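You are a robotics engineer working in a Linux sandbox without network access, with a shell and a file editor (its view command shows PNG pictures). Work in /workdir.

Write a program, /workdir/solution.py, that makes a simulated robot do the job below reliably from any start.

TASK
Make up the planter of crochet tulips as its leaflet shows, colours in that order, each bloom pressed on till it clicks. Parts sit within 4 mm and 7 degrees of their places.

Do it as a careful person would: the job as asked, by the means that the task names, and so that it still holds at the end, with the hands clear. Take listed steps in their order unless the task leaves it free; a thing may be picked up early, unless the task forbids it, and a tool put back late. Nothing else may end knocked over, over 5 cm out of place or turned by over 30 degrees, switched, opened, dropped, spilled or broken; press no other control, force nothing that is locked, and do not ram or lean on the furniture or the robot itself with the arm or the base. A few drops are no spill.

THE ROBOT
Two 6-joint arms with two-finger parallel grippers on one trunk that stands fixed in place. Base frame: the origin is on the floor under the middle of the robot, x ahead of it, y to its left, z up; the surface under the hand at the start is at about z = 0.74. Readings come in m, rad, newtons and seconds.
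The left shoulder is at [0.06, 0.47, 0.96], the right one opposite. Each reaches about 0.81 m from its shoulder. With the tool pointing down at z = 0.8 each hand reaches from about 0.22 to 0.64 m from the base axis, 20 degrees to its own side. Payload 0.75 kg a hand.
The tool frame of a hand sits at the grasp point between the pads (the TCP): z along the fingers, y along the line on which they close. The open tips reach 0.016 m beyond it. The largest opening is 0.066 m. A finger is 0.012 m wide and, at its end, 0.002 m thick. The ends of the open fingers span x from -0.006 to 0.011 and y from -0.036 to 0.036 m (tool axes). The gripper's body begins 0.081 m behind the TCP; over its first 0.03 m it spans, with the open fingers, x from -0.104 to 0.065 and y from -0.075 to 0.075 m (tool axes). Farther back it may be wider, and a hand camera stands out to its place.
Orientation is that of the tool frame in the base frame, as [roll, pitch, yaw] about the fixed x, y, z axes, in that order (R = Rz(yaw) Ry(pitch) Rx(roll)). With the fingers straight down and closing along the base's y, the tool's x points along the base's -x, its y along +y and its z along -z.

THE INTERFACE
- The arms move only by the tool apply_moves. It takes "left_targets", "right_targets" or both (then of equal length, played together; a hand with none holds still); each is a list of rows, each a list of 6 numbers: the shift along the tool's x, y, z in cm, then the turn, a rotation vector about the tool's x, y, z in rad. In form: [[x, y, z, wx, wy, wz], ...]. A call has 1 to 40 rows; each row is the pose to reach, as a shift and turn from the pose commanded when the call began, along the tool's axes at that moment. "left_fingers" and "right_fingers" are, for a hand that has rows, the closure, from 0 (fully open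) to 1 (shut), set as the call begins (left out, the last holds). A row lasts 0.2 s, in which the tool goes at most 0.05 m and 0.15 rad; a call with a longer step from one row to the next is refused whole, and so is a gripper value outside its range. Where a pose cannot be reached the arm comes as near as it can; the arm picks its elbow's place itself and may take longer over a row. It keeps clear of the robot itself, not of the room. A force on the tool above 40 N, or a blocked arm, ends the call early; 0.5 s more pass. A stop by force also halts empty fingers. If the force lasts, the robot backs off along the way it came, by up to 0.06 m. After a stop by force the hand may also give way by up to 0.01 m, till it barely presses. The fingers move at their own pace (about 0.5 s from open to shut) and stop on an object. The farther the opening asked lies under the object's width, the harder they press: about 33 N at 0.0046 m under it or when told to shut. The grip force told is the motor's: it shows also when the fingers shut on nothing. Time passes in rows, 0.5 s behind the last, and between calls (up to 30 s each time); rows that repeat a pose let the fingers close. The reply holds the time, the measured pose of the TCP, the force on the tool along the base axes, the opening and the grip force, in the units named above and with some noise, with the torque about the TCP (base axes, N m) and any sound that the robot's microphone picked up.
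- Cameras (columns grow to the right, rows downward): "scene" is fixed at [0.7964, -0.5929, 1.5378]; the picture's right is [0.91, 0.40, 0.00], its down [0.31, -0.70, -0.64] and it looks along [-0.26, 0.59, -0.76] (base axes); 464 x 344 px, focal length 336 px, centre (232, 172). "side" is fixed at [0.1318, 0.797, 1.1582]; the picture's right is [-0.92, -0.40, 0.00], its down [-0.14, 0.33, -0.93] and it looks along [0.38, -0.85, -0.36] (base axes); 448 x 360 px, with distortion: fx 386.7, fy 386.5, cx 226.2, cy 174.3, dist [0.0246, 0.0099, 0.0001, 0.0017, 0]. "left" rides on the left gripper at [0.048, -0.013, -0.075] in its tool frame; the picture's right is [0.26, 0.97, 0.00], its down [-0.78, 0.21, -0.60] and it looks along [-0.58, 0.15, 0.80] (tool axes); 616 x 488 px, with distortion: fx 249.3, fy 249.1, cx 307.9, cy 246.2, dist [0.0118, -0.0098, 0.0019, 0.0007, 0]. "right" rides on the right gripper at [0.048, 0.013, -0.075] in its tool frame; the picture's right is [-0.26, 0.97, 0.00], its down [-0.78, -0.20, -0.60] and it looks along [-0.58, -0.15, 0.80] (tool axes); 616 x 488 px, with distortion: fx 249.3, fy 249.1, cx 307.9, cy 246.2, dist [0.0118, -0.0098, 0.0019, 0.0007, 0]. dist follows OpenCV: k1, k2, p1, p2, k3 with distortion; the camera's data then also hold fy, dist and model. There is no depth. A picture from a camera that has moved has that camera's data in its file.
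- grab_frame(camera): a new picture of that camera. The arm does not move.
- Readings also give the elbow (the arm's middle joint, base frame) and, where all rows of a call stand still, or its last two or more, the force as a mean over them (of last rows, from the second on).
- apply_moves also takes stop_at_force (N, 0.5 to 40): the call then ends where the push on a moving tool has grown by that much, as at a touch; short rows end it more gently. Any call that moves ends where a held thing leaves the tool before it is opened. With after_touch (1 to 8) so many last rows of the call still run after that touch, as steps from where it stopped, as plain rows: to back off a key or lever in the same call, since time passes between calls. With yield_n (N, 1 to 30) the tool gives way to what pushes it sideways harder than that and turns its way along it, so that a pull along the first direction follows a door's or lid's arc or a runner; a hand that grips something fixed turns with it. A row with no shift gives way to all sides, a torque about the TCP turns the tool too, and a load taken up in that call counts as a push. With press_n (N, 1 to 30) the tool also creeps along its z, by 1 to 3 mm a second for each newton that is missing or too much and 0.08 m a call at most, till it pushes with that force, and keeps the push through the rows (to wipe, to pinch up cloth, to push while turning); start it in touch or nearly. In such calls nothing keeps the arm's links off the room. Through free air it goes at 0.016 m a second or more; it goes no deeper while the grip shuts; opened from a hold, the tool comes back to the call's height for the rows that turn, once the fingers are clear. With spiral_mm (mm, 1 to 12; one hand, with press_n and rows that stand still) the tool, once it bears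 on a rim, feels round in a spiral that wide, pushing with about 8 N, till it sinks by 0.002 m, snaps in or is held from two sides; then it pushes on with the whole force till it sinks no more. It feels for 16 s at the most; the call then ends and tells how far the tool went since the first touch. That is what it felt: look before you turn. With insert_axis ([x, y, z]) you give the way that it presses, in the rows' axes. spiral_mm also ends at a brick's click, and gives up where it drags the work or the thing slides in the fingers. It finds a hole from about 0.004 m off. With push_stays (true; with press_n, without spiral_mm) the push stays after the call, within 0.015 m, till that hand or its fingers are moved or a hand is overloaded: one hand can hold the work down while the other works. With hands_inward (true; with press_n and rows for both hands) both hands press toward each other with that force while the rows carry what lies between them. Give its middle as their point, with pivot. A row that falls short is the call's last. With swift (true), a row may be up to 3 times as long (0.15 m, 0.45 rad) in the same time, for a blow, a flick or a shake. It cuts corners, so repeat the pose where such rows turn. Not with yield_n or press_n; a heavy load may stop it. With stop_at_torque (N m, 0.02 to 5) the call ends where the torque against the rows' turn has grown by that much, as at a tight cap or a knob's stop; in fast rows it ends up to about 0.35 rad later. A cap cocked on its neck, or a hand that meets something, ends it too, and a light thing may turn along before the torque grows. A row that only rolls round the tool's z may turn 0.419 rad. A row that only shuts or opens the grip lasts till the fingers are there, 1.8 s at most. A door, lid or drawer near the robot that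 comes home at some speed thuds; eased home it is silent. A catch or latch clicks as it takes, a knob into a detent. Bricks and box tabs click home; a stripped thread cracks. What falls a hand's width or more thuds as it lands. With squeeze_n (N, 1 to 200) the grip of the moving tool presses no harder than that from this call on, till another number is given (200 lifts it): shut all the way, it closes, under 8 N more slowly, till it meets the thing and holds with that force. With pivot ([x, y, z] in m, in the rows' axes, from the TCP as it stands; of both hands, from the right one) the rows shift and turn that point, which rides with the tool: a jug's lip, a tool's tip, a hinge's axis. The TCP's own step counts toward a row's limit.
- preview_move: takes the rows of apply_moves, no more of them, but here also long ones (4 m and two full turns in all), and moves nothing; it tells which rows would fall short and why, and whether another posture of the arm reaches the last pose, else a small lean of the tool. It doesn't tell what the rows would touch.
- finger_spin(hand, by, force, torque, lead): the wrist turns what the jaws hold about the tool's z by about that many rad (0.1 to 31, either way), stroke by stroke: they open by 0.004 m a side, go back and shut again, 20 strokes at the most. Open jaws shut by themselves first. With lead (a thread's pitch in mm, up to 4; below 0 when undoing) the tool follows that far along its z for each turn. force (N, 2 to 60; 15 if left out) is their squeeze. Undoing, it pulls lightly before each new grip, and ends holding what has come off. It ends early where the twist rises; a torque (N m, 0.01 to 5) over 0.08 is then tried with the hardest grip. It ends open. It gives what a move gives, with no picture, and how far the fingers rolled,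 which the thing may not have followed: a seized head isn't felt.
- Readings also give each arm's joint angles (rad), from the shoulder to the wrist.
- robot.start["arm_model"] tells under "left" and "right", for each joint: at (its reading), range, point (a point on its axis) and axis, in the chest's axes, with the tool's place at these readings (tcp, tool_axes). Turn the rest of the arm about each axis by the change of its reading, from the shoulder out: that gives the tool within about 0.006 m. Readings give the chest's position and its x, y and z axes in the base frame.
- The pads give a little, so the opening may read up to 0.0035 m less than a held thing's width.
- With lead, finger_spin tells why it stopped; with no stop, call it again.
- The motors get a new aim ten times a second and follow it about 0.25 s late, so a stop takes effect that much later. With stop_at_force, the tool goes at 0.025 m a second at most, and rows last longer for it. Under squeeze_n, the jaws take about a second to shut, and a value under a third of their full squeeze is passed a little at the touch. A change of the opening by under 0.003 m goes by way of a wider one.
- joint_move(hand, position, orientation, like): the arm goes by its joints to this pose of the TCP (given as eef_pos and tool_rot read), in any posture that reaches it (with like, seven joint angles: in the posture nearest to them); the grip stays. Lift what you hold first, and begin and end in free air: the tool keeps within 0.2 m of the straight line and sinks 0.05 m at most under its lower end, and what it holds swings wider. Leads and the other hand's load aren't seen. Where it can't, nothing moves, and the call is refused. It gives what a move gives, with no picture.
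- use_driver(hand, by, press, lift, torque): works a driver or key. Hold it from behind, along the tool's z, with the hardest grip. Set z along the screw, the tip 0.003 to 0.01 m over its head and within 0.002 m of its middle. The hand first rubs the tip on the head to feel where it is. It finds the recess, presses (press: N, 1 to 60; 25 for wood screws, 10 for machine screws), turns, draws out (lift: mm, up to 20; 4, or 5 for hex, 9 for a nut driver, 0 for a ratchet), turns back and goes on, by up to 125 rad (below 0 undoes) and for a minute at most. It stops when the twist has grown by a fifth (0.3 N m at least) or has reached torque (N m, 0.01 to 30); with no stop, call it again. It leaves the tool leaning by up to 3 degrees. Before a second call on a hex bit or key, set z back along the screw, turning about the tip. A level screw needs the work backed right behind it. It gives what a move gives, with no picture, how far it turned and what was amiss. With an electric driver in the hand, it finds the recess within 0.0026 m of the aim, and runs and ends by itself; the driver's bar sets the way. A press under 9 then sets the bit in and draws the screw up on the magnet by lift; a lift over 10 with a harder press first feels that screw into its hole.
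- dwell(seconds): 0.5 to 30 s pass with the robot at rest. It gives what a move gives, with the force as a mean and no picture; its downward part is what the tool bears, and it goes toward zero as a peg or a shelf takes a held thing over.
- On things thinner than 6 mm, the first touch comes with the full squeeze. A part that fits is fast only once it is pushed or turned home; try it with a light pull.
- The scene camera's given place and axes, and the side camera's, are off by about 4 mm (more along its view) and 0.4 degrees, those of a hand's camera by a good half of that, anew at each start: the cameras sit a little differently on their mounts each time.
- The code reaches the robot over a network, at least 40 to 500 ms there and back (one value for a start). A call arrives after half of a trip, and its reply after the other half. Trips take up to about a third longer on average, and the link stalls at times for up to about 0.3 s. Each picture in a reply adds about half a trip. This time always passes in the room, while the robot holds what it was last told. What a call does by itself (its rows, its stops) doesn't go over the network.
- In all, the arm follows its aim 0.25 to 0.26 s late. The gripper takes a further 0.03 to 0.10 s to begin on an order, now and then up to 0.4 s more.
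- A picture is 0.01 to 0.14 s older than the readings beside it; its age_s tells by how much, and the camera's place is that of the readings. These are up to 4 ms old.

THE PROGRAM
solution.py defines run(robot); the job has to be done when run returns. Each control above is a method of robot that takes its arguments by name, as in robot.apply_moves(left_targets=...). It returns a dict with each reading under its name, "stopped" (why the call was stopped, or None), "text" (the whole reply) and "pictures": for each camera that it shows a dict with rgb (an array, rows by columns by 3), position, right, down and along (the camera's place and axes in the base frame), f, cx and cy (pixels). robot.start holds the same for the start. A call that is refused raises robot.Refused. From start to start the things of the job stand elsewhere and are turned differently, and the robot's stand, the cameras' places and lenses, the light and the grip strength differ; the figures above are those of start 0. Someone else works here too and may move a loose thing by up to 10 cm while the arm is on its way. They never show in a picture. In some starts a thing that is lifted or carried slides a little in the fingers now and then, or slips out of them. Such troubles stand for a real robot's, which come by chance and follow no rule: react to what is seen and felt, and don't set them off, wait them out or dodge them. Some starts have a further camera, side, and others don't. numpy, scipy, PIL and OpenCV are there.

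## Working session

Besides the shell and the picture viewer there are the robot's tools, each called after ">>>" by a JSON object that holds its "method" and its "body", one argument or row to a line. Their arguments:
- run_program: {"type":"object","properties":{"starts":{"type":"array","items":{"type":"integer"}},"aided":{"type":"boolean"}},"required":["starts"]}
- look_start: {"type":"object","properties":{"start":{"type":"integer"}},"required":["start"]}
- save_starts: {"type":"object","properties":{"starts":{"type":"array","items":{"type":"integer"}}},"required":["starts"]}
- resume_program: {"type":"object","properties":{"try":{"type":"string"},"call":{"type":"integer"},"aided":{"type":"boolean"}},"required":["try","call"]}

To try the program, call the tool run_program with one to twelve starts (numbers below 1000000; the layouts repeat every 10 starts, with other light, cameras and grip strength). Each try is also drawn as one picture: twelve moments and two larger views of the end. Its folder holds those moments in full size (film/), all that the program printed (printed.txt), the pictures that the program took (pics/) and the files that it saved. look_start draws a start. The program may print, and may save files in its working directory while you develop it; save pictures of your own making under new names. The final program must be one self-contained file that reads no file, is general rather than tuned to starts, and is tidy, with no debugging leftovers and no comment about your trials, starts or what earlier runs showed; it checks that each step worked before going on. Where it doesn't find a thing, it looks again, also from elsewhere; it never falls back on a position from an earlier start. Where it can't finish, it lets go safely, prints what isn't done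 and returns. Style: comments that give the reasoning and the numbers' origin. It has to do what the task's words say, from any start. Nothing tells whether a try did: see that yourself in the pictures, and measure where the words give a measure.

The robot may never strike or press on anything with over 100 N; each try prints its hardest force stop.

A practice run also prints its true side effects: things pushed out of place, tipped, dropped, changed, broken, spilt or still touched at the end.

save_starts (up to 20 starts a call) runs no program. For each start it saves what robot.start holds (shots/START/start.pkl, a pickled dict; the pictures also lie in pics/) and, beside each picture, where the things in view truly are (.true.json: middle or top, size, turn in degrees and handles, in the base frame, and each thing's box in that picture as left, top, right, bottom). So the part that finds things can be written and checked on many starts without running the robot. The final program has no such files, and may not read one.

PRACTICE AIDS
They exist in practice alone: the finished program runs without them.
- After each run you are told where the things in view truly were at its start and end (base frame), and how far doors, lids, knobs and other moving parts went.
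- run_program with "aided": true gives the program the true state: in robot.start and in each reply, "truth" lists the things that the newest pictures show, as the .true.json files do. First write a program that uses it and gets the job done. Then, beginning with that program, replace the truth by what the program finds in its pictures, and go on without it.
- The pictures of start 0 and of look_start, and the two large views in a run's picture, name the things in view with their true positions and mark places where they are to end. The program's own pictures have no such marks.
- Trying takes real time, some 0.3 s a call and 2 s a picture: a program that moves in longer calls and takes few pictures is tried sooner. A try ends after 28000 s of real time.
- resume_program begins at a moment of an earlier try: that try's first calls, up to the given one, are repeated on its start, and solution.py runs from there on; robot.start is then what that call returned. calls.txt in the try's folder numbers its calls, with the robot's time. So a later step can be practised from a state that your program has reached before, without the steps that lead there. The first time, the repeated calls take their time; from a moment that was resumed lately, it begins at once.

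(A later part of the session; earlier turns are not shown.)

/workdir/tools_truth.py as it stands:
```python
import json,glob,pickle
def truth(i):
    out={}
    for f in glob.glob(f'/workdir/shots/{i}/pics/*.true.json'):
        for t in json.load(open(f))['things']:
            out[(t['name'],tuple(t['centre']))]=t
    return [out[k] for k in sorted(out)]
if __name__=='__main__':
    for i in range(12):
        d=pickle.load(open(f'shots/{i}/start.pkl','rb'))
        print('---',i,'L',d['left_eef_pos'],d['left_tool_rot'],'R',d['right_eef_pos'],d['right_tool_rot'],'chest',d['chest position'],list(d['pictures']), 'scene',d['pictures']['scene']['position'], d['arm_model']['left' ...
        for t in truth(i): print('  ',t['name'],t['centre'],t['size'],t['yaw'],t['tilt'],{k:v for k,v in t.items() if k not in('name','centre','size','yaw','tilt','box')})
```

View /workdir/v/a_right.png

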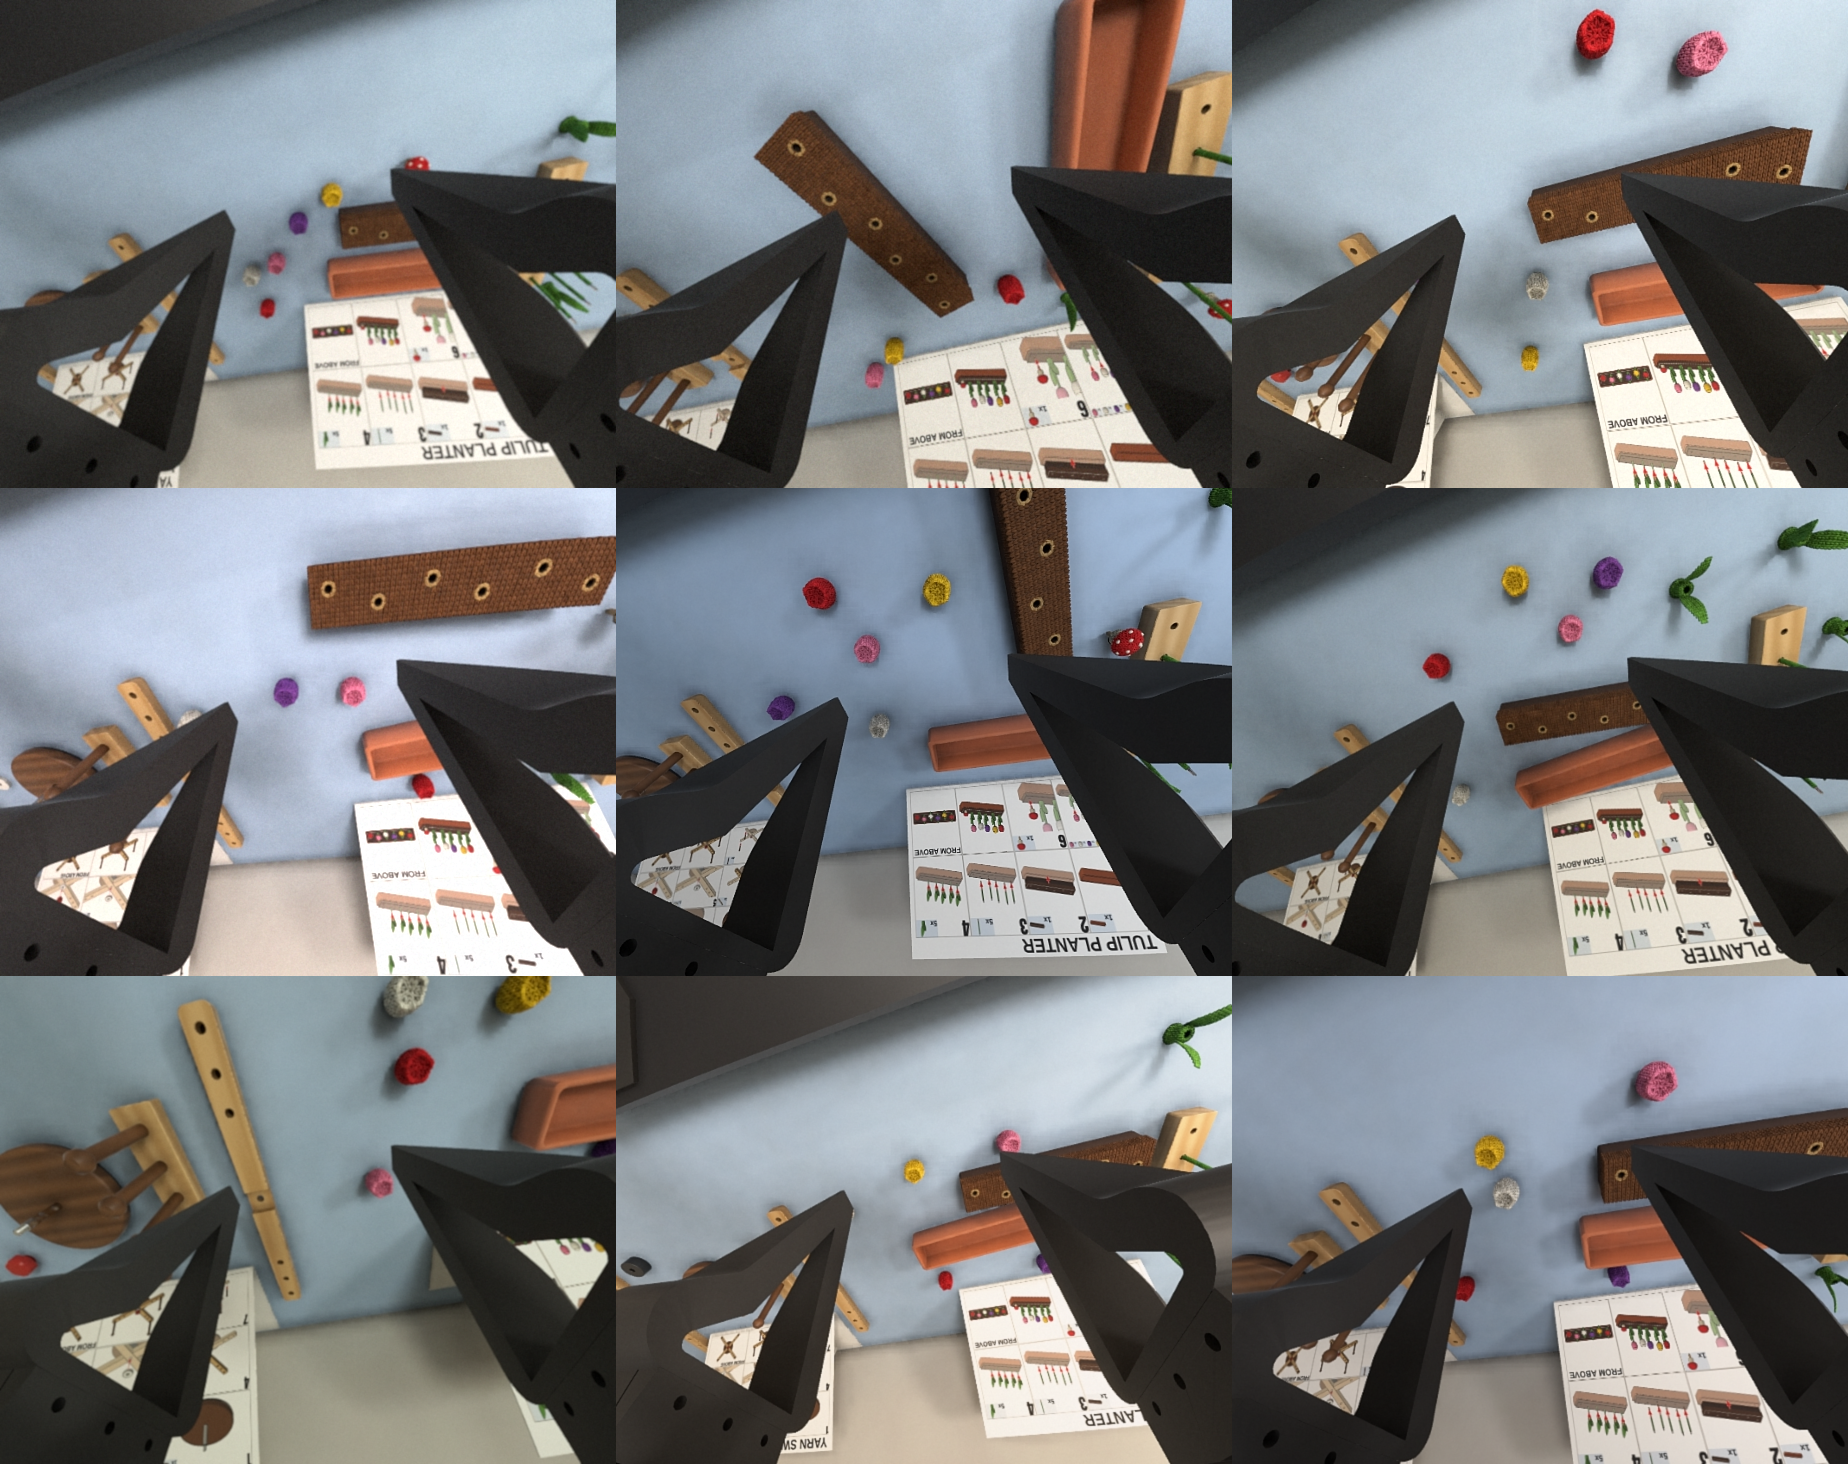

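>>> {"method": "look_start", "body": {
  "start": 4
}}

```text
time_s: 0.0
left_eef_pos: [0.3263, 0.2622, 1.0611]
left_tool_rot: [3.129, -0.016, 3.14]
left_contact_force: [-0.2, 0.1, 0.4]
left_torque: [0.0, 0.0, -0.01]
left_gripper_width: 0.066
left_grasp_force: 0.0
left_joint angles: [0.663, -0.059, 0.0, 1.637, 0.0, 1.583, 0.66]
left_elbow: [0.0931, 0.444, 1.2631]
right_eef_pos: [0.3455, -0.0668, 1.0067]
right_tool_rot: [-3.122, -0.014, -3.135]
right_contact_force: [0.0, 0.0, -0.1]
right_torque: [-0.06, 0.0, -0.05]
right_gripper_width: 0.066
right_grasp_force: 0.1
right_joint angles: [0.955, 0.513, 0.0, 1.011, 0.0, 1.642, 0.946]
right_elbow: [0.175, -0.3081, 1.1919]
chest position: [0.0, -0.0001, 0.96]
chest axes: [[1.0, 0.0004, 0.0], [-0.0004, 1.0, 0.0], [0.0, 0.0, 1.0]]
pictures: runs/002_start4/pics/000_scene.png, runs/002_start4/pics/000_right.png, runs/002_start4/pics/000_left.png, runs/002_start4/pics/000_side.png
```

```bash
cd /workdir; cat > solution.py <<'E'
import numpy as np, time
from scipy.spatial.transform import Rotation as Rot
def run(robot):
    print(dir(robot))
    s=robot.start
    print(s.keys())
    t=time.time()
    r=robot.apply_moves(right_targets=[[0,0,-1,0,0,0],[0,0,-2,0,0,0]])
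    print(time.time()-t, r['text'], list(r['pictures']), r.keys())
    t=time.time()
    r=robot.apply_moves(right_targets=[[0,0,0,0,0,0]],left_targets=[[0,0,0,0,0,0]])
    print(time.time()-t, r['text'], list(r['pictures']))
    t=time.time()
    r=robot.grab_frame(camera='right')
    print(time.time()-t, r['text'], list(r['pictures']), r.keys())
    t=time.time()
    r=robot.preview_move(right_targets=[[-40,0,0,0,0,0]])
    print(time.time()-t, r['text'], r.keys())
    t=time.time()
    r=robot.dwell(seconds=0.5)
    print(time.time()-t, r['text'], r.keys())
    t=time.time()
    r=robot.joint_move(hand='right',position=[0.5,-0.2,0.98],orientation=[3.14,0.6,-2.5])
    print(time.time()-t, r['text'], r.keys())
    t=time.time()
    r=robot.apply_moves(right_targets=[[0,0,0,0,0,0]],right_fingers=1.0)
    print(time.time()-t, r['text'], list(r['pictures']))
    print(r.get('truth'))
E
```

```text
(no output)
```

>>> {"method": "run_program", "body": {
  "starts": [0],
  "aided": true
}}

```text
start 0: the program ran to its end; ended at 8 s after 7 calls; force stops 0; side effects: none; picture: runs/003_start0/film.png
truly, at the start (base frame, m): clay planter middle [0.561, -0.029, 0.763], turned -94.0 degrees; soil pad middle [0.449, -0.032, 0.766], turned -95.0 degrees; tulip stem middle [0.484, 0.173, 0.814], turned -87.0 degrees; leaf pair middle [0.385, 0.372, 0.776], turned 102.0 degrees; tulip stem middle [0.524, 0.174, 0.814], turned -87.0 degrees; leaf pair middle [0.629, 0.311, 0.776], turned 122.0 degrees; tulip stem middle [0.57, 0.175, 0.814], turned -87.0 degrees; leaf pair middle [0.752, 0.285, 0.776], turned -144.0 degrees; tulip stem middle [0.608, 0.178, 0.814], turned -87.0 degrees; leaf pair middle [0.435, 0.265, 0.776], turned -83.0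 degrees; tulip stem middle [0.651, 0.177, 0.814], turned -87.0 degrees; leaf pair middle [0.543, 0.359, 0.776], turned -13.0 degrees; crochet toadstool middle [0.364, 0.159, 0.769], turned 75.0 degrees; tulip bloom middle [0.646, -0.225, 0.76], turned 17.0 degrees; tulip bloom middle [0.481, -0.249, 0.76], turned 111.0 degrees; tulip bloom middle [0.545, -0.308, 0.76], turned 111.0 degrees
truly, at the end (base frame, m): clay planter middle [0.561, -0.029, 0.763], turned -94.0 degrees; soil pad middle [0.449, -0.032, 0.766], turned -95.0 degrees; tulip stem middle [0.484, 0.173, 0.814], turned -87.0 degrees; leaf pair middle [0.385, 0.372, 0.776], turned 102.0 degrees; tulip stem middle [0.524, 0.174, 0.814], turned -87.0 degrees; leaf pair middle [0.629, 0.311, 0.776], turned 122.0 degrees; tulip stem middle [0.57, 0.175, 0.814], turned -87.0 degrees; leaf pair middle [0.752, 0.285, 0.776], turned -144.0 degrees; tulip stem middle [0.608, 0.178, 0.814], turned -87.0 degrees; leaf pair middle [0.435, 0.265, 0.776], turned -83.0 degrees; tulip stem middle [0.651, 0.177, 0.814], turned -87.0 degrees; leaf pair middle [0.543, 0.359, 0.776], turned -13.0 degrees; crochet toadstool middle [0.364, 0.159, 0.769], turned 75.0 degrees; tulip bloom middle [0.646, -0.225, 0.76], turned 17.0 degrees; tulip bloom middle [0.481, -0.249, 0.76], turned 111.0 degrees; tulip bloom middle [0.545, -0.308, 0.76], turned 111.0 degrees
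6, 0.658, -0.18]
right_elbow: [0.171, -0.4061, 1.2381]
right joints allow a turn about the tool's z of: [3.142, -2.793]
chest position: [0.0001, -0.0001, 0.9601]
chest axes: [[1.0, 0.0, 0.0], [0.0, 1.0, 0.0], [0.0, 0.0, 1.0]] []
[{'name': 'clay planter', 'centre': [0.561, -0.029, 0.763], 'size': [0.309, 0.077, 0.046], 'yaw': -94.0, 'tilt': 0, 'foot_top_z': [0.74, 0.786]}, {'name': 'soil pad', 'centre': [0.449, -0.032, 0.766], 'size': [0.29, 0.058, 0.052], 'yaw': -95.0, 'tilt': 0, 'foot_top_z': [0.74, 0.792]}, {'name': 'tulip stem', 'centre': [0.484, 0.173, 0.814], 'size': [0.007, 0.007, 0.135], 'yaw': -87.0, 'tilt': 2, 'foot_top_z': [0.746, 0.881]}, {'name': 'leaf pair', 'centre': [0.385, 0.372, 0.776], 'size': [0.024, 0.07, 0.072], 'yaw': 102.0, 'tilt': 0, 'foot_top_z': [0.74, 0.812]}, {'name': 'tulip stem', 'centre': [0.524, 0.174, 0.814], 'size': [0.007, 0.007, 0.135], 'yaw': -87.0, 'tilt': 2, 'foot_top_z': [0.746, 0.881]}, {'name': 'leaf pair', 'centre': [0.629, 0.311, 0.776], 'size': [0.024, 0.07, 0.072], 'yaw': 122.0, 'tilt': 0, 'foot_top_z': [0.74, 0.812]}, {'name': 'tulip stem', 'centre': [0.57, 0.175, 0.814], 'size': [0.007, 0.007, 0.135], 'yaw': -87.0, 'tilt': 2, 'foot_top_z': [0.746, 0.881]}, {'name': 'leaf pair', 'centre': [0.752, 0.285, 0.776], 'size': [0.024, 0.07, 0.072], 'yaw': -144.0, 'tilt': 0, 'foot_top_z': [0.74, 0.812]}, {'name': 'tulip stem', 'centre': [0.608, 0.178, 0.814], 'size': [0.007, 0.007, 0.135], 'yaw': -87.0, 'tilt': 2, 'foot_top_z': [0.746, 0.881]}, {'name': 'leaf pair', 'centre': [0.435, 0.265, 0.776], 'size': [0.024, 0.07, 0.072], 'yaw': -83.0, 'tilt': 0, 'foot_top_z': [0.74, 0.812]}, {'name': 'tulip stem', 'centre': [0.651, 0.177, 0.814], 'size': [0.007, 0.007, 0.135], 'yaw': -87.0, 'tilt': 2, 'foot_top_z': [0.746, 0.881]}, {'name': 'leaf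 pair', 'centre': [0.543, 0.359, 0.776], 'size': [0.024, 0.07, 0.072], 'yaw': -13.0, 'tilt': 0, 'foot_top_z': [0.74, 0.812]}, {'name': 'crochet toadstool', 'centre': [0.364, 0.159, 0.769], 'size': [0.034, 0.034, 0.059], 'yaw': 75.0, 'tilt': 0, 'foot_top_z': [0.74, 0.799]}, {'name': 'tulip bloom', 'centre': [0.646, -0.225, 0.76], 'size': [0.034, 0.034, 0.04], 'yaw': 17.0, 'tilt': 0, 'foot_top_z': [0.74, 0.78]}, {'name': 'tulip bloom', 'centre': [0.481, -0.249, 0.76], 'size': [0.034, 0.034, 0.04], 'yaw': 111.0, 'tilt': 0, 'foot_top_z': [0.74, 0.78]}, {'name': 'tulip bloom', 'centre': [0.545, -0.308, 0.76], 'size': [0.034, 0.034, 0.04], 'yaw': 111.0, 'tilt': 0, 'foot_top_z': [0.74, 0.78]}]
```

```bash
cd /workdir; ls -R runs/003_start0 | head -40; cat runs/003_start0/calls.txt; cut -c1-900 runs/003_start0/printed.txt | grep -v chest
```

```text
runs/003_start0:
calls.txt
film
film.png
pics
printed.txt
solution.py

runs/003_start0/film:
00_0s.png
01_0s.png
02_0s.png
03_7s.png
04_7s.png
05_7s.png
06_7s.png
07_7s.png
08_7s.png
09_8s.png
10_8s.png
11_8s.png

runs/003_start0/pics:
000_left.json
000_left.png
000_right.json
000_right.png
000_scene.json
000_scene.png
000_side.json
000_side.png
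003_right.json
003_right.png
1 1.1 s apply_moves
2 2.2 s apply_moves
3 2.6 s grab_frame
4 3.1 s preview_move
5 4.4 s dwell
6 6.5 s joint_move
7 8.0 s apply_moves
['Refused', '__class__', '__delattr__', '__dict__', '__dir__', '__doc__', '__eq__', '__firstlineno__', '__format__', '__ge__', '__getattr__', '__getattribute__', '__getstate__', '__gt__', '__hash__', '__init__', '__init_subclass__', '__le__', '__lt__', '__module__', '__ne__', '__new__', '__reduce__', '__reduce_ex__', '__repr__', '__setattr__', '__sizeof__', '__static_attributes__', '__str__', '__subclasshook__', '__weakref__', '_answer', '_n', 'start']
0.5612266063690186 time_s: 1.1
left_eef_pos: [0.3568, 0.2175, 1.056]
left_tool_rot: [3.129, -0.016, 3.138]
left_contact_force: [-2.8, 2.8, -2.1]
left_torque: [-0.07, -0.07, 0.0]
left_gripper_width: 0.066
left_grasp_force: 0.0
left_joint angles: [0.705, 0.117, 0.0, 1.438, 0.0, 1.607, 0.702]
left_elbow: [0.132, 0.4091, 1.251]
right_eef_pos: [0.3374, -0.0992, 1.0178]
right_tool_rot: [-3.121, -0.018, -3.135]
right_contact_force: [-3.1, -4.4, -2.3]
right_torque: [0.01, -0.1, -0.02]
right_gripper_width: 0.066
right_grasp_force: 0.0
right_joint angles: [0.929, 0.389, 0.0, 1.173, 0.002, 1.607, 0.922]
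right_elbow: [0.161, -0.3351, 1.2151]
right joints allow a turn about the tool's z of: [2.094, -3.84]
0.48226380348205566 time_s: 2.2
left_eef_pos: [0.3568, 0.2174, 1.056]
left_tool_rot: [3.129, -0.016, 3.138]
left_contact_force: [-1.8, 2.4, -1.8]
left_mean force: [-2.09, 2.27, -1.82]
left_torque: [-0.09, -0.07, -0.03]
left_gripper_width: 0.066
left_grasp_force: 0.1
left_joint angles: [0.705, 0.117, 0.0, 1.438, 0.0, 1.607, 0.702]
left_elbow: [0.132, 0.4091, 1.251]
right_eef_pos: [0.3375, -0.0992, 1.0181]
right_tool_rot: [-3.121, -0.018, -3.135]
right_contact_force: [-4.2, -4.9, -3.3]
right_mean force: [-4.03, -4.48, -3.88]
right_torque: [0.04, -0.1, -0.01]
right_gripper_width: 0.066
right_grasp_force: 0.0
right_joint angles: [0.929, 0.389, 0.0, 1.173, 0.002, 1.609, 0.922]
right_elbow: [0.161, -0.3351, 1.2151]
left joints allow a turn about the tool's z of: [3.665, -2.269]
right joints allow a turn about the tool's z of: [2.094, -3.84]
1.169356346130371 taken ['right'] dict_keys(['stopped', 'text', 'taken', 'truth', 'pictures'])
0.33324146270751953 right hand would fall short: row 1 (row 1: the arm is stretched; short by 0.285 m and 0.0 rad; no clear posture reaches the last pose from here) dict_keys(['stopped', 'text', 'right hand would fall short', 'truth', 'pictures'])
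0.552013635635376 time_s: 4.4
left_eef_pos: [0.3568, 0.2173, 1.0562]
left_tool_rot: [3.129, -0.016, 3.138]
left_contact_force: [-1.5, 1.8, -1.6]
left_mean force: [-2.08, 1.84, -1.55]
left_torque: [-0.05, -0.04, 0.01]
left_gripper_width: 0.066
left_grasp_force: 0.1
left_joint angles: [0.705, 0.117, 0.0, 1.438, 0.0, 1.607, 0.702]
left_elbow: [0.132, 0.4091, 1.251]
right_eef_pos: [0.3375, -0.099, 1.0187]
right_tool_rot: [-3.121, -0.018, -3.136]
right_contact_force: [-3.4, -4.4, -2.8]
right_mean force: [-3.45, -3.89, -2.82]
right_torque: [0.11, -0.11, -0.03]
right_gripper_width: 0.066
right_grasp_force: 0.1
right_joint angles: [0.929, 0.389, 0.0, 1.171, 0.002, 1.609, 0.922]
right_elbow: [0.161, -0.3351, 1.2151]
0.8668100833892822 time_s: 6.5
left_eef_pos: [0.3569, 0.2173, 1.0563]
left_tool_rot: [3.129, -0.016, 3.138]
left_contact_force: [-1.2, 1.5, -1.0]
left_torque: [-0.03, -0.07, 0.0]
left_gripper_width: 0.066
left_grasp_force: 0.0
left_joint angles: [0.705, 0.117, 0.0, 1.436, 0.0, 1.607, 0.702]
left_elbow: [0.132, 0.4091, 1.251]
right_eef_pos: [0.4983, -0.1996, 0.9639]
right_tool_rot: [3.131, 0.562, -2.508]
right_contact_force: [6.5, 5.4, 0.9]
right_torque: [-0.05, 0.1, -0.06]
right_gripper_width: 0.066
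right_grasp_force: 0.1
right_joint angles: [0.527, 0.236, 0.0, 1.691, 0.112, 0.658, -0.18]
right_elbow: [0.171, -0.4061, 1.2381]
1.0671465396881104 time_s: 8.0
left_eef_pos: [0.3569, 0.2172, 1.0563]
left_tool_rot: [3.129, -0.016, 3.138]
left_contact_force: [-1.3, 1.9, -1.2]
left_mean force: [-1.23, 1.25, -1.13]
left_torque: [-0.05, -0.06, -0.04]
left_gripper_width: 0.066
left_grasp_force: 0.1
left_joint angles: [0.705, 0.117, 0.0, 1.436, 0.0, 1.609, 0.702]
left_elbow: [0.132, 0.4091, 1.251]
right_eef_pos: [0.4985, -0.2001, 0.9639]
right_tool_rot: [3.136, 0.564, -2.503]
right_contact_force: [5.6, 3.1, -0.9]
right_mean force: [5.81, 3.98, -0.35]
right_torque: [0.02, 0.11, 0.0]
right_gripper_width: 0.0
right_grasp_force: 26.2
right_joint angles: [0.527, 0.236, 0.0, 1.693, 0.106, 0.658, -0.18]
right_elbow: [0.171, -0.4061, 1.2381]
right joints allow a turn about the tool's z of: [3.142, -2.793]
[{'name': 'clay planter', 'centre': [0.561, -0.029, 0.763], 'size': [0.309, 0.077, 0.046], 'yaw': -94.0, 'tilt': 0, 'foot_top_z': [0.74, 0.786]}, {'name': 'soil pad', 'centre': [0.449, -0.032, 0.766], 'size': [0.29, 0.058, 0.052], 'yaw': -95.0, 'tilt': 0, 'foot_top_z': [0.74, 0.792]}, {'name': 'tulip stem', 'centre': [0.484, 0.173, 0.814], 'size': [0.007, 0.007, 0.135], 'yaw': -87.0, 'tilt': 2, 'foot_top_z': [0.746, 0.881]}, {'name': 'leaf pair', 'centre': [0.385, 0.372, 0.776], 'size': [0.024, 0.07, 0.072], 'yaw': 102.0, 'tilt': 0, 'foot_top_z': [0.74, 0.812]}, {'name': 'tulip stem', 'centre': [0.524, 0.174, 0.814], 'size': [0.007, 0.007, 0.135], 'yaw': -87.0, 'tilt': 2, 'foot_top_z': [0.746, 0.881]}, {'name': 'leaf pair', 'centre': [0.629, 0.311, 0.776], 'size': [0.024, 0.07, 0.072], 'yaw': 122.0, 'tilt': 0, 'foot_top_z': [0.74, 0.812]}, {'name': 'tulip stem', 'centre': [0.57, 0.175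, 0
```

View /workdir/runs/003_start0/film.png

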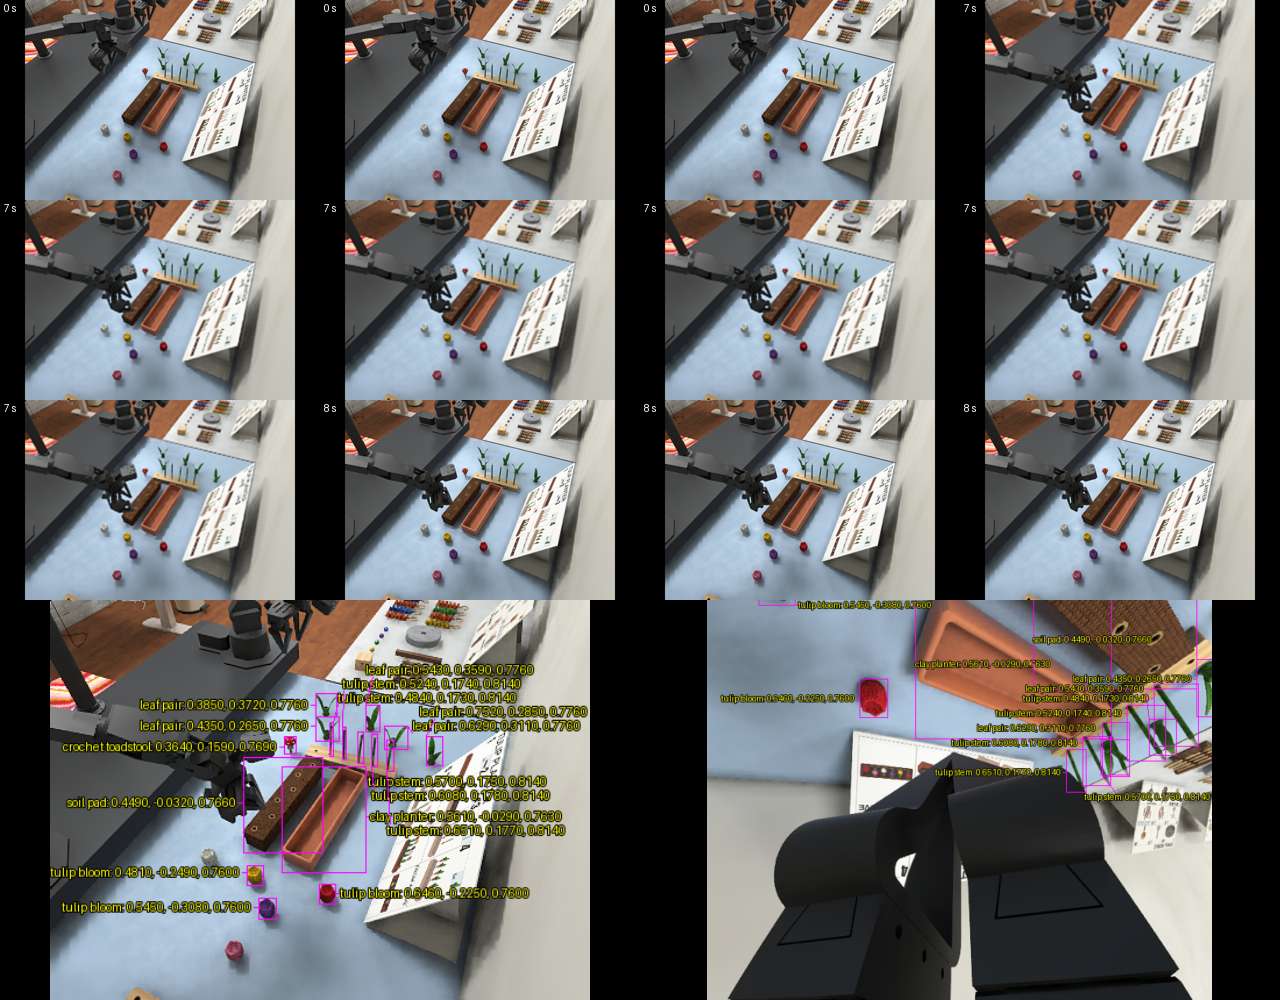

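```bash
mkdir -p /workdir/dev && cd /workdir
cat > dev/base0.py <<'E'
import numpy as np, cv2, pickle, time, os
from scipy.spatial.transform import Rotation as Rot
def rv(v): return Rot.from_rotvec(v).as_matrix()
def logr(R): return Rot.from_matrix(R).as_rotvec()
def tool_R(head, tilt, roll=0.0):
    R0=np.diag([-1.,1,-1])
    return rv([0,0,head])@rv([0,-tilt,0])@R0@rv([0,0,roll])
CAM={'left':(np.array([0.048,-0.013,-0.075]),),'right':(np.array([0.048,0.013,-0.075]),)}
class H:
    def __init__(s,robot,name):
        s.r=robot; s.n=name; s.upd(robot.start); s.cp=s.p.copy(); s.cR=s.R.copy()
        s.sh=np.array([0.06,0.47 if name=='left' else -0.47,0.96])
    def upd(s,r):
        s.last=r
        s.p=np.array(r[s.n+'_eef_pos']); s.R=Rot.from_euler('xyz',r[s.n+'_tool_rot']).as_matrix()
        s.q=np.array(r[s.n+'_joint angles'])
    def head(s,p): return np.arctan2(p[1]-s.sh[1],p[0]-s.sh[0])
    def jm(s,p,R):
        r=s.r.joint_move(hand=s.n,position=[float(x) for x in p],orientation=[float(x) for x in Rot.from_matrix(R).as_euler('xyz')])
        s.cp=np.array(p,float); s.cR=R; s.upd(r); return r
    def go(s,p,R=None,step=0.03,hold=1,**kw):
        R=s.cR if R is None else R
        d=s.cR.T@(np.array(p)-s.cp); w=logr(s.cR.T@R)
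        n=int(max(1,np.ceil(np.linalg.norm(d)/step),np.ceil(np.linalg.norm(w)/0.13)))
        rows=[[float(x) for x in np.r_[d*100*k/n,w*k/n]] for k in range(1,n+1)]
        rows+= [rows[-1]]*hold
        r=s.r.apply_moves(**{s.n+'_targets':rows},**kw)
        s.cp=np.array(p,float); s.cR=R; s.upd(r)
        if r['stopped']: print('STOP',r['stopped'])
        return r
    def grip(s,c,n=3,**kw):
        r=s.r.apply_moves(**{s.n+'_targets':[[0.]*6]*n,s.n+'_fingers':c},**kw); s.upd(r); return r
LOG=[]
def snap(robot,cam,tag,hands):
    r=robot.grab_frame(camera=cam); p=r['pictures'][cam]
    LOG.append(dict(tag=tag,cam=cam,pic=p,truth=r.get('truth'),hands={h.n:dict(p=h.p,R=h.R,q=h.q,cp=h.cp,cR=h.cR,w=h.last[h.n+'_gripper_width']) for h in hands}))
    return p
def dump(): pickle.dump(LOG,open('log.pkl','wb')); print(os.getcwd())
E
cat > dev/e1.py <<'E'
def run(robot):
    L=H(robot,'left'); R=H(robot,'right'); hs=[L,R]
    d=np.radians
    R.grip(1.0)
    for k,(p,h,t) in enumerate([([0.62,-0.22,0.98],20,50),([0.66,-0.2,0.93],20,55),([0.68,-0.19,0.90],20,60),([0.66,-0.12,0.92],35,62)]):
        R.go(p,tool_R(d(h),d(t)),hold=3); print(R.p,R.cp,R.last['stopped']); snap(robot,'right',f'leaflet{k}',hs)
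    R.go([0.35,-0.3,1.0],tool_R(d(20),d(20)))
    L.grip(1.0)
    for k,(p,h,t) in enumerate([([0.6,0.15,1.02],-25,55),([0.66,0.10,1.0],-30,65),([0.66,0.08,0.94],-30,65)]):
        L.go(p,tool_R(d(h),d(t)),hold=3); print(L.p,L.cp,L.last['stopped']); snap(robot,'left',f'leafletL{k}',hs)
    dump()
E
cat dev/base0.py dev/e1.py > solution.py
```

```text
(no output)
```

>>> {"method": "run_program", "body": {
  "starts": [0]
}}

```text
start 0: the program ran to its end; ended at 27 s after 17 calls; force stops 0; side effects: none; picture: runs/004_start0/film.png
truly, at the start (base frame, m): clay planter middle [0.561, -0.029, 0.763], turned -94.0 degrees; soil pad middle [0.449, -0.032, 0.766], turned -95.0 degrees; tulip stem middle [0.484, 0.173, 0.814], turned -87.0 degrees; leaf pair middle [0.385, 0.372, 0.776], turned 102.0 degrees; tulip stem middle [0.524, 0.174, 0.814], turned -87.0 degrees; leaf pair middle [0.629, 0.311, 0.776], turned 122.0 degrees; tulip stem middle [0.57, 0.175, 0.814], turned -87.0 degrees; leaf pair middle [0.752, 0.285, 0.776], turned -144.0 degrees; tulip stem middle [0.608, 0.178, 0.814], turned -87.0 degrees; leaf pair middle [0.435, 0.265, 0.776], turned -83.0 degrees; tulip stem middle [0.651, 0.177, 0.814], turned -87.0 degrees; leaf pair middle [0.543, 0.359, 0.776], turned -13.0 degrees; crochet toadstool middle [0.364, 0.159, 0.769], turned 75.0 degrees; tulip bloom middle [0.646, -0.225, 0.76], turned 17.0 degrees; tulip bloom middle [0.481, -0.249, 0.76], turned 111.0 degrees; tulip bloom middle [0.545, -0.308, 0.76], turned 111.0 degrees
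truly, at the end (base frame, m): clay planter middle [0.561, -0.029, 0.763], turned -94.0 degrees; soil pad middle [0.449, -0.032, 0.766], turned -95.0 degrees; tulip stem middle [0.484, 0.173, 0.814], turned -87.0 degrees; leaf pair middle [0.385, 0.372, 0.776], turned 102.0 degrees; tulip stem middle [0.524, 0.174, 0.814], turned -87.0 degrees; leaf pair middle [0.629, 0.311, 0.776], turned 122.0 degrees; tulip stem middle [0.57, 0.175, 0.814], turned -87.0 degrees; leaf pair middle [0.752, 0.285, 0.776], turned -144.0 degrees; tulip stem middle [0.608, 0.178, 0.814], turned -87.0 degrees; leaf pair middle [0.435, 0.265, 0.776], turned -83.0 degrees; tulip stem middle [0.651, 0.177, 0.814], turned -87.0 degrees; leaf pair middle [0.543, 0.359, 0.776], turned -13.0 degrees; crochet toadstool middle [0.364, 0.159, 0.769], turned 75.0 degrees; tulip bloom middle [0.646, -0.225, 0.76], turned 17.0 degrees; tulip bloom middle [0.481, -0.249, 0.76], turned 111.0 degrees; tulip bloom middle [0.545, -0.308, 0.76], turned 111.0 degrees
[ 0.6167 -0.2216  0.9784] [ 0.62 -0.22  0.98] None
[ 0.6564 -0.2031  0.9274] [ 0.66 -0.2   0.93] None
[ 0.6785 -0.1923  0.8977] [ 0.68 -0.19  0.9 ] None
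[ 0.6593 -0.1237  0.918 ] [ 0.66 -0.12  0.92] None
[0.5952 0.1504 1.0168] [0.6  0.15 1.02] None
[0.6573 0.1012 0.996 ] [0.66 0.1  1.  ] None
[0.6595 0.0832 0.9372] [0.66 0.08 0.94] None
/workdir/runs/004_start0
```

```bash
cd /workdir; cat > mont.py <<'E'
import sys,cv2,numpy as np,glob
def mont(ims,cols,out='/workdir/v/m.png',labels=None):
    h=max(i.shape[0] for i in ims); w=max(i.shape[1] for i in ims)
    rows=(len(ims)+cols-1)//cols
    M=np.zeros((rows*h,cols*w,3),np.uint8)
    for k,i in enumerate(ims):
        y,x=k//cols*h,k%cols*w
        M[y:y+i.shape[0],x:x+i.shape[1]]=i
        if labels: cv2.putText(M,str(labels[k]),(x+3,y+14),0,0.5,(0,0,0),3); cv2.putText(M,str(labels[k]),(x+3,y+14),0,0.5,(0,255,255),1)
    cv2.imwrite(out,M)
if __name__=='__main__':
    cols=int(sys.argv[1]); sc=float(sys.argv[2]); fs=sys.argv[3:]
    ims=[cv2.imread(f) for f in fs]
    ims=[cv2.rotate(i,cv2.ROTATE_180) if ('left' in f or 'right' in f) else i for i,f in zip(ims,fs)]
    mont([cv2.resize(i,None,fx=sc,fy=sc,interpolation=cv2.INTER_AREA if sc<1 else cv2.INTER_CUBIC) for i in ims],cols,labels=[f.split('/')[-1][:-4] for f in fs])
E
ls runs/004_start0/pics/*.png; python3 mont.py 3 1 $(ls runs/004_start0/pics/*.png | grep -v 000_ | sed -n '1,4p;6,7p')
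```

```text
runs/004_start0/pics/000_left.png
runs/004_start0/pics/000_right.png
runs/004_start0/pics/000_scene.png
runs/004_start0/pics/000_side.png
runs/004_start0/pics/004_right.png
runs/004_start0/pics/006_right.png
runs/004_start0/pics/009_right.png
runs/004_start0/pics/011_right.png
runs/004_start0/pics/017_left.png
runs/004_start0/pics/019_left.png
runs/004_start0/pics/022_left.png
```

View /workdir/v/m.png

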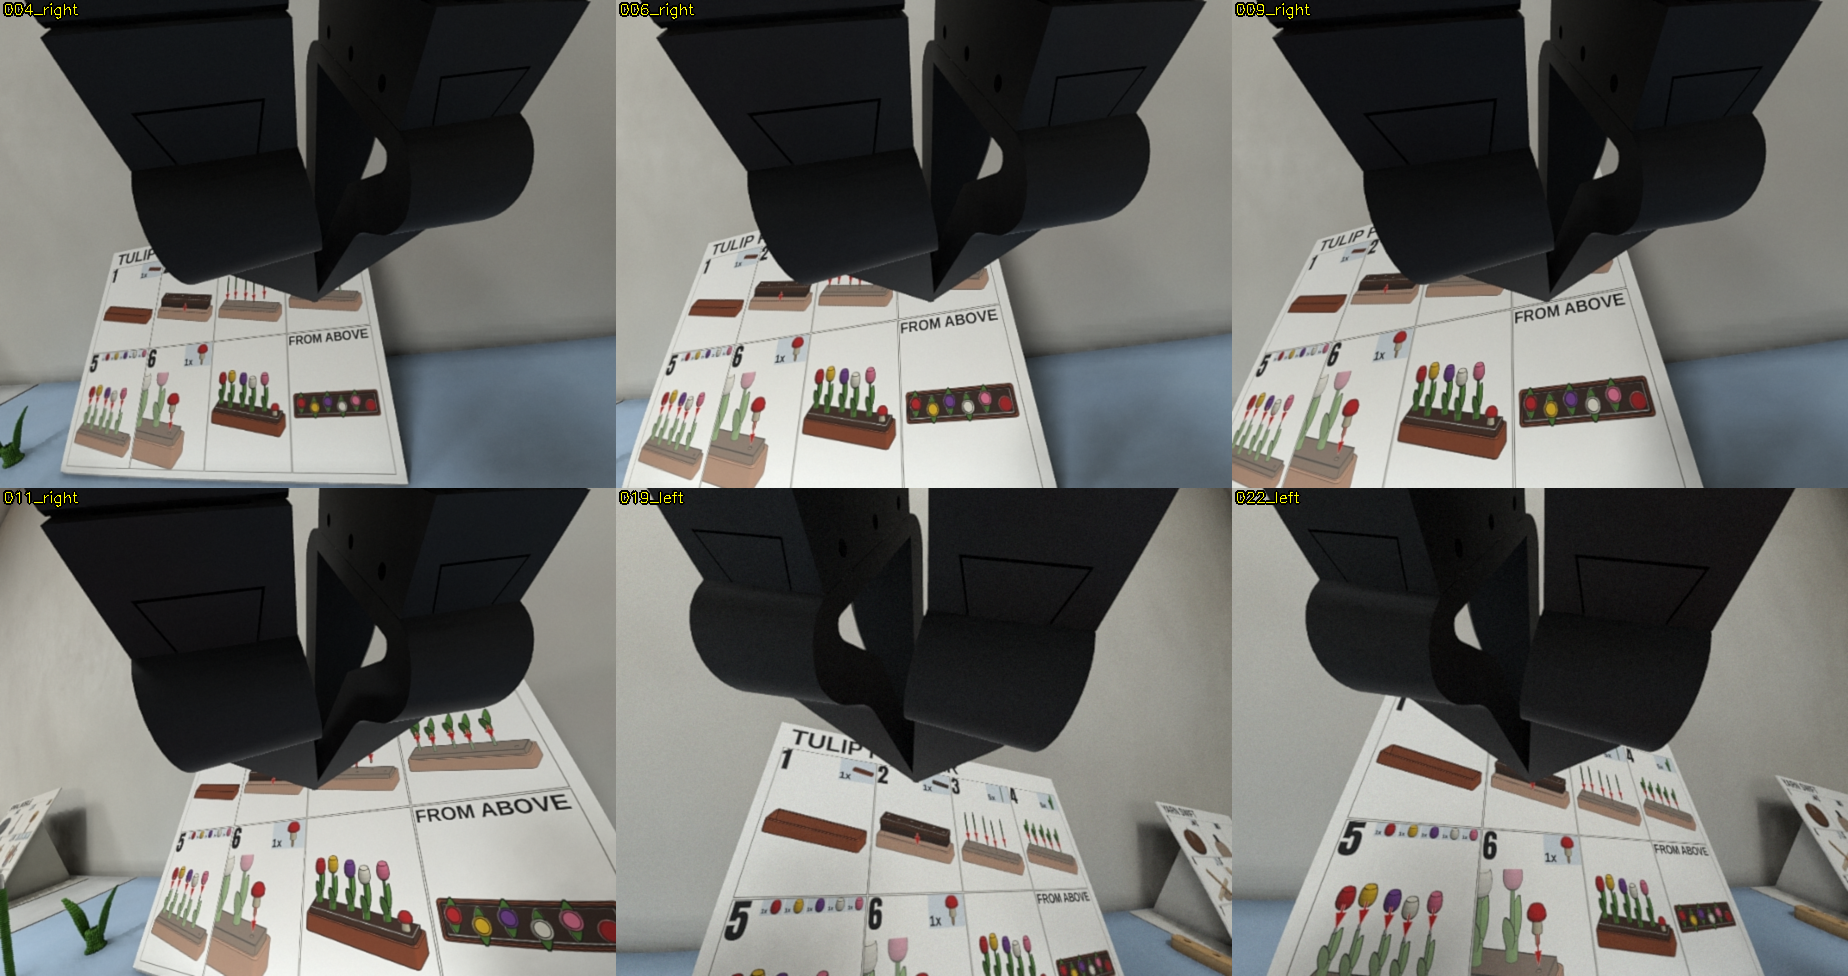

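```bash
cd /workdir; cat > geo.py <<'E'
import numpy as np, cv2, pickle
def K(p): return np.array([[p['f'],0,p['cx']],[0,p.get('fy',p['f']),p['cy']],[0,0,1.]])
def D(p): return np.array(p.get('dist',np.zeros(5)),float)
def CR(p): return np.array([p['right'],p['down'],p['along']],float).T
def rays(p,uv):
    n=cv2.undistortPoints(np.array(uv,float).reshape(-1,1,2),K(p),D(p)).reshape(-1,2)
    d=np.c_[n,np.ones(len(n))]@CR(p).T
    return d/np.linalg.norm(d,axis=1)[:,None]
def onz(p,uv,z):
    d=rays(p,uv); o=np.array(p['position']); return o+d*((z-o[2])/d[:,2])[:,None]
def proj(p,X):
    X=(np.array(X,float).reshape(-1,3)-p['position'])@CR(p)
    return cv2.projectPoints(X,np.zeros(3),np.zeros(3),K(p),D(p))[0].reshape(-1,2)
def tri(ps,uvs):
    A=np.zeros((3,3));b=np.zeros(3)
    for p,uv in zip(ps,uvs):
        d=rays(p,[uv])[0]; M=np.eye(3)-np.outer(d,d); A+=M;b+=M@p['position']
    return np.linalg.solve(A,b)
E
python3 -c "
from geo import *
L=pickle.load(open('runs/004_start0/log.pkl','rb'))
print(onz(L[0]['pic'],[(554,18),(209,6)],0.74))
s=pickle.load(open('shots/0/start.pkl','rb'))['pictures']
print(onz(s['scene'],[(271,276)],0.74), onz(s['side'],[(95,211),(184,160)],0.74))
print(tri([s['scene'],s['side']],[(369,277),(141,76)]),tri([s['scene'],s['side']],[(393,108),(29,96)]))
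"

```

```text
[[ 0.7506076   0.1838772   0.74      ]
 [ 0.73803718 -0.24304644  0.74      ]]
[[ 0.74782679 -0.24552762  0.74      ]] [[ 0.76027349  0.15515674  0.74      ]
 [ 0.75209138 -0.2630969   0.74      ]]
[ 0.91563891 -0.29229332  1.00021044] [0.89550429 0.16656278 1.00663088]
```

```bash
cd /workdir; cat > dev/e1.py <<'E'
def run(robot):
    L=H(robot,'left'); R=H(robot,'right'); hs=[L,R]
    d=np.radians
    R.grip(1.0)
    for k,(p,h,t) in enumerate([([0.66,-0.2,0.93],20,55),([0.765,-0.19,0.865],18,58),([0.755,-0.11,0.875],25,62)]):
        R.go(p,tool_R(d(h),d(t)),hold=3); print(R.p,R.cp,R.last['stopped']); snap(robot,'right',f'leaflet{k}',hs)
    R.go([0.6,-0.2,0.95],tool_R(d(20),d(40)))
    R.grip(0.0)
    # bloom from above and from the side
    b=np.array([0.545,-0.308,0.76])
    for k,(off,t) in enumerate([([0,0,0.06],0),([-0.01,0,0.035],30),([-0.03,0,0.025],45)]):
        R.go(b+off,tool_R(d(10),d(t)),hold=3); snap(robot,'right',f'bloom{k}',hs)
    R.go([0.45,-0.2,0.95],tool_R(d(20),d(10)))
    R.go([0.45,-0.06,0.95],tool_R(d(0),d(-10)),hold=3); snap(robot,'right',f'pad',hs)
    R.go([0.49,-0.06,0.87],tool_R(d(0),d(-5)),hold=3); snap(robot,'right',f'pad',hs)
    R.go([0.35,-0.3,1.0],tool_R(d(20),d(20)))
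    b=np.array([0.385,0.372,0.76])
    L.go(b+[0,0,0.2],tool_R(d(12),0))
    for k,(off,h,t) in enumerate([([0.05,0,0.09],12,0),([-0.035,-0.005,0.05],12,25),([-0.045,-0.01,0.03],12,45)]):
        L.go(b+off,tool_R(d(h),d(t)),hold=3); snap(robot,'left',f'leaf{k}',hs)
    L.go(b+[-0.04,0,0.12]); 
    L.go([0.335,0.19,0.88],tool_R(d(-45),d(35)))
    L.go([0.335,0.19,0.81],tool_R(d(-45),d(45)),hold=3); snap(robot,'left',f'toad',hs)
    L.go([0.335,0.19,0.92])
    L.go([0.46,0.2,0.92],tool_R(d(-50),d(45)),hold=3); snap(robot,'left',f'stem',hs)
    L.go([0.46,0.2,0.86],tool_R(d(-50),d(35)),hold=3); snap(robot,'left',f'stem',hs)
    dump()
E
cat dev/base0.py dev/e1.py > solution.py
```

```text
(no output)
```

>>> {"method": "run_program", "body": {
  "starts": [0],
  "aided": true
}}

```text
start 0: the program ran to its end; ended at 61 s after 37 calls; force stops 0; side effects: none; picture: runs/005_start0/film.png
truly, at the start (base frame, m): clay planter middle [0.561, -0.029, 0.763], turned -94.0 degrees; soil pad middle [0.449, -0.032, 0.766], turned -95.0 degrees; tulip stem middle [0.484, 0.173, 0.814], turned -87.0 degrees; leaf pair middle [0.385, 0.372, 0.776], turned 102.0 degrees; tulip stem middle [0.524, 0.174, 0.814], turned -87.0 degrees; leaf pair middle [0.629, 0.311, 0.776], turned 122.0 degrees; tulip stem middle [0.57, 0.175, 0.814], turned -87.0 degrees; leaf pair middle [0.752, 0.285, 0.776], turned -144.0 degrees; tulip stem middle [0.608, 0.178, 0.814], turned -87.0 degrees; leaf pair middle [0.435, 0.265, 0.776], turned -83.0 degrees; tulip stem middle [0.651, 0.177, 0.814], turned -87.0 degrees; leaf pair middle [0.543, 0.359, 0.776], turned -13.0 degrees; crochet toadstool middle [0.364, 0.159, 0.769], turned 75.0 degrees; tulip bloom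 middle [0.646, -0.225, 0.76], turned 17.0 degrees; tulip bloom middle [0.481, -0.249, 0.76], turned 111.0 degrees; tulip bloom middle [0.545, -0.308, 0.76], turned 111.0 degrees
truly, at the end (base frame, m): clay planter middle [0.561, -0.029, 0.763], turned -94.0 degrees; soil pad middle [0.449, -0.032, 0.766], turned -95.0 degrees; tulip stem middle [0.484, 0.173, 0.814], turned -87.0 degrees; leaf pair middle [0.385, 0.372, 0.776], turned 102.0 degrees; tulip stem middle [0.524, 0.174, 0.814], turned -87.0 degrees; leaf pair middle [0.629, 0.311, 0.776], turned 122.0 degrees; tulip stem middle [0.57, 0.175, 0.814], turned -87.0 degrees; leaf pair middle [0.752, 0.285, 0.776], turned -144.0 degrees; tulip stem middle [0.608, 0.178, 0.814], turned -87.0 degrees; leaf pair middle [0.435, 0.265, 0.776], turned -83.0 degrees; tulip stem middle [0.651, 0.177, 0.814], turned -87.0 degrees; leaf pair middle [0.543, 0.359, 0.776], turned -13.0 degrees; crochet toadstool middle [0.364, 0.159, 0.769], turned 75.0 degrees; tulip bloom middle [0.646, -0.225, 0.76], turned 17.0 degrees; tulip bloom middle [0.481, -0.249, 0.76], turned 111.0 degrees; tulip bloom middle [0.545, -0.308, 0.76], turned 111.0 degrees
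[ 0.6567 -0.2002  0.926 ] [ 0.66 -0.2   0.93] None
[ 0.762  -0.1848  0.8597] [ 0.765 -0.19   0.865] None
[ 0.7545 -0.1309  0.8662] [ 0.755 -0.11   0.875] None
/workdir/runs/005_start0
```

```bash
cd /workdir; R=$(ls -d runs/* | tail -1); ls $R/pics/*.png; python3 mont.py 4 0.75 $(ls $R/pics/*.png | grep -v 000_ | tail -13 | head -12)
```

```text
runs/005_start0/pics/000_left.png
runs/005_start0/pics/000_right.png
runs/005_start0/pics/000_scene.png
runs/005_start0/pics/000_side.png
runs/005_start0/pics/004_right.png
runs/005_start0/pics/006_right.png
runs/005_start0/pics/008_right.png
runs/005_start0/pics/014_right.png
runs/005_start0/pics/016_right.png
runs/005_start0/pics/018_right.png
runs/005_start0/pics/022_right.png
runs/005_start0/pics/025_right.png
runs/005_start0/pics/030_left.png
runs/005_start0/pics/033_left.png
runs/005_start0/pics/035_left.png
runs/005_start0/pics/040_left.png
runs/005_start0/pics/044_left.png
runs/005_start0/pics/046_left.png
```

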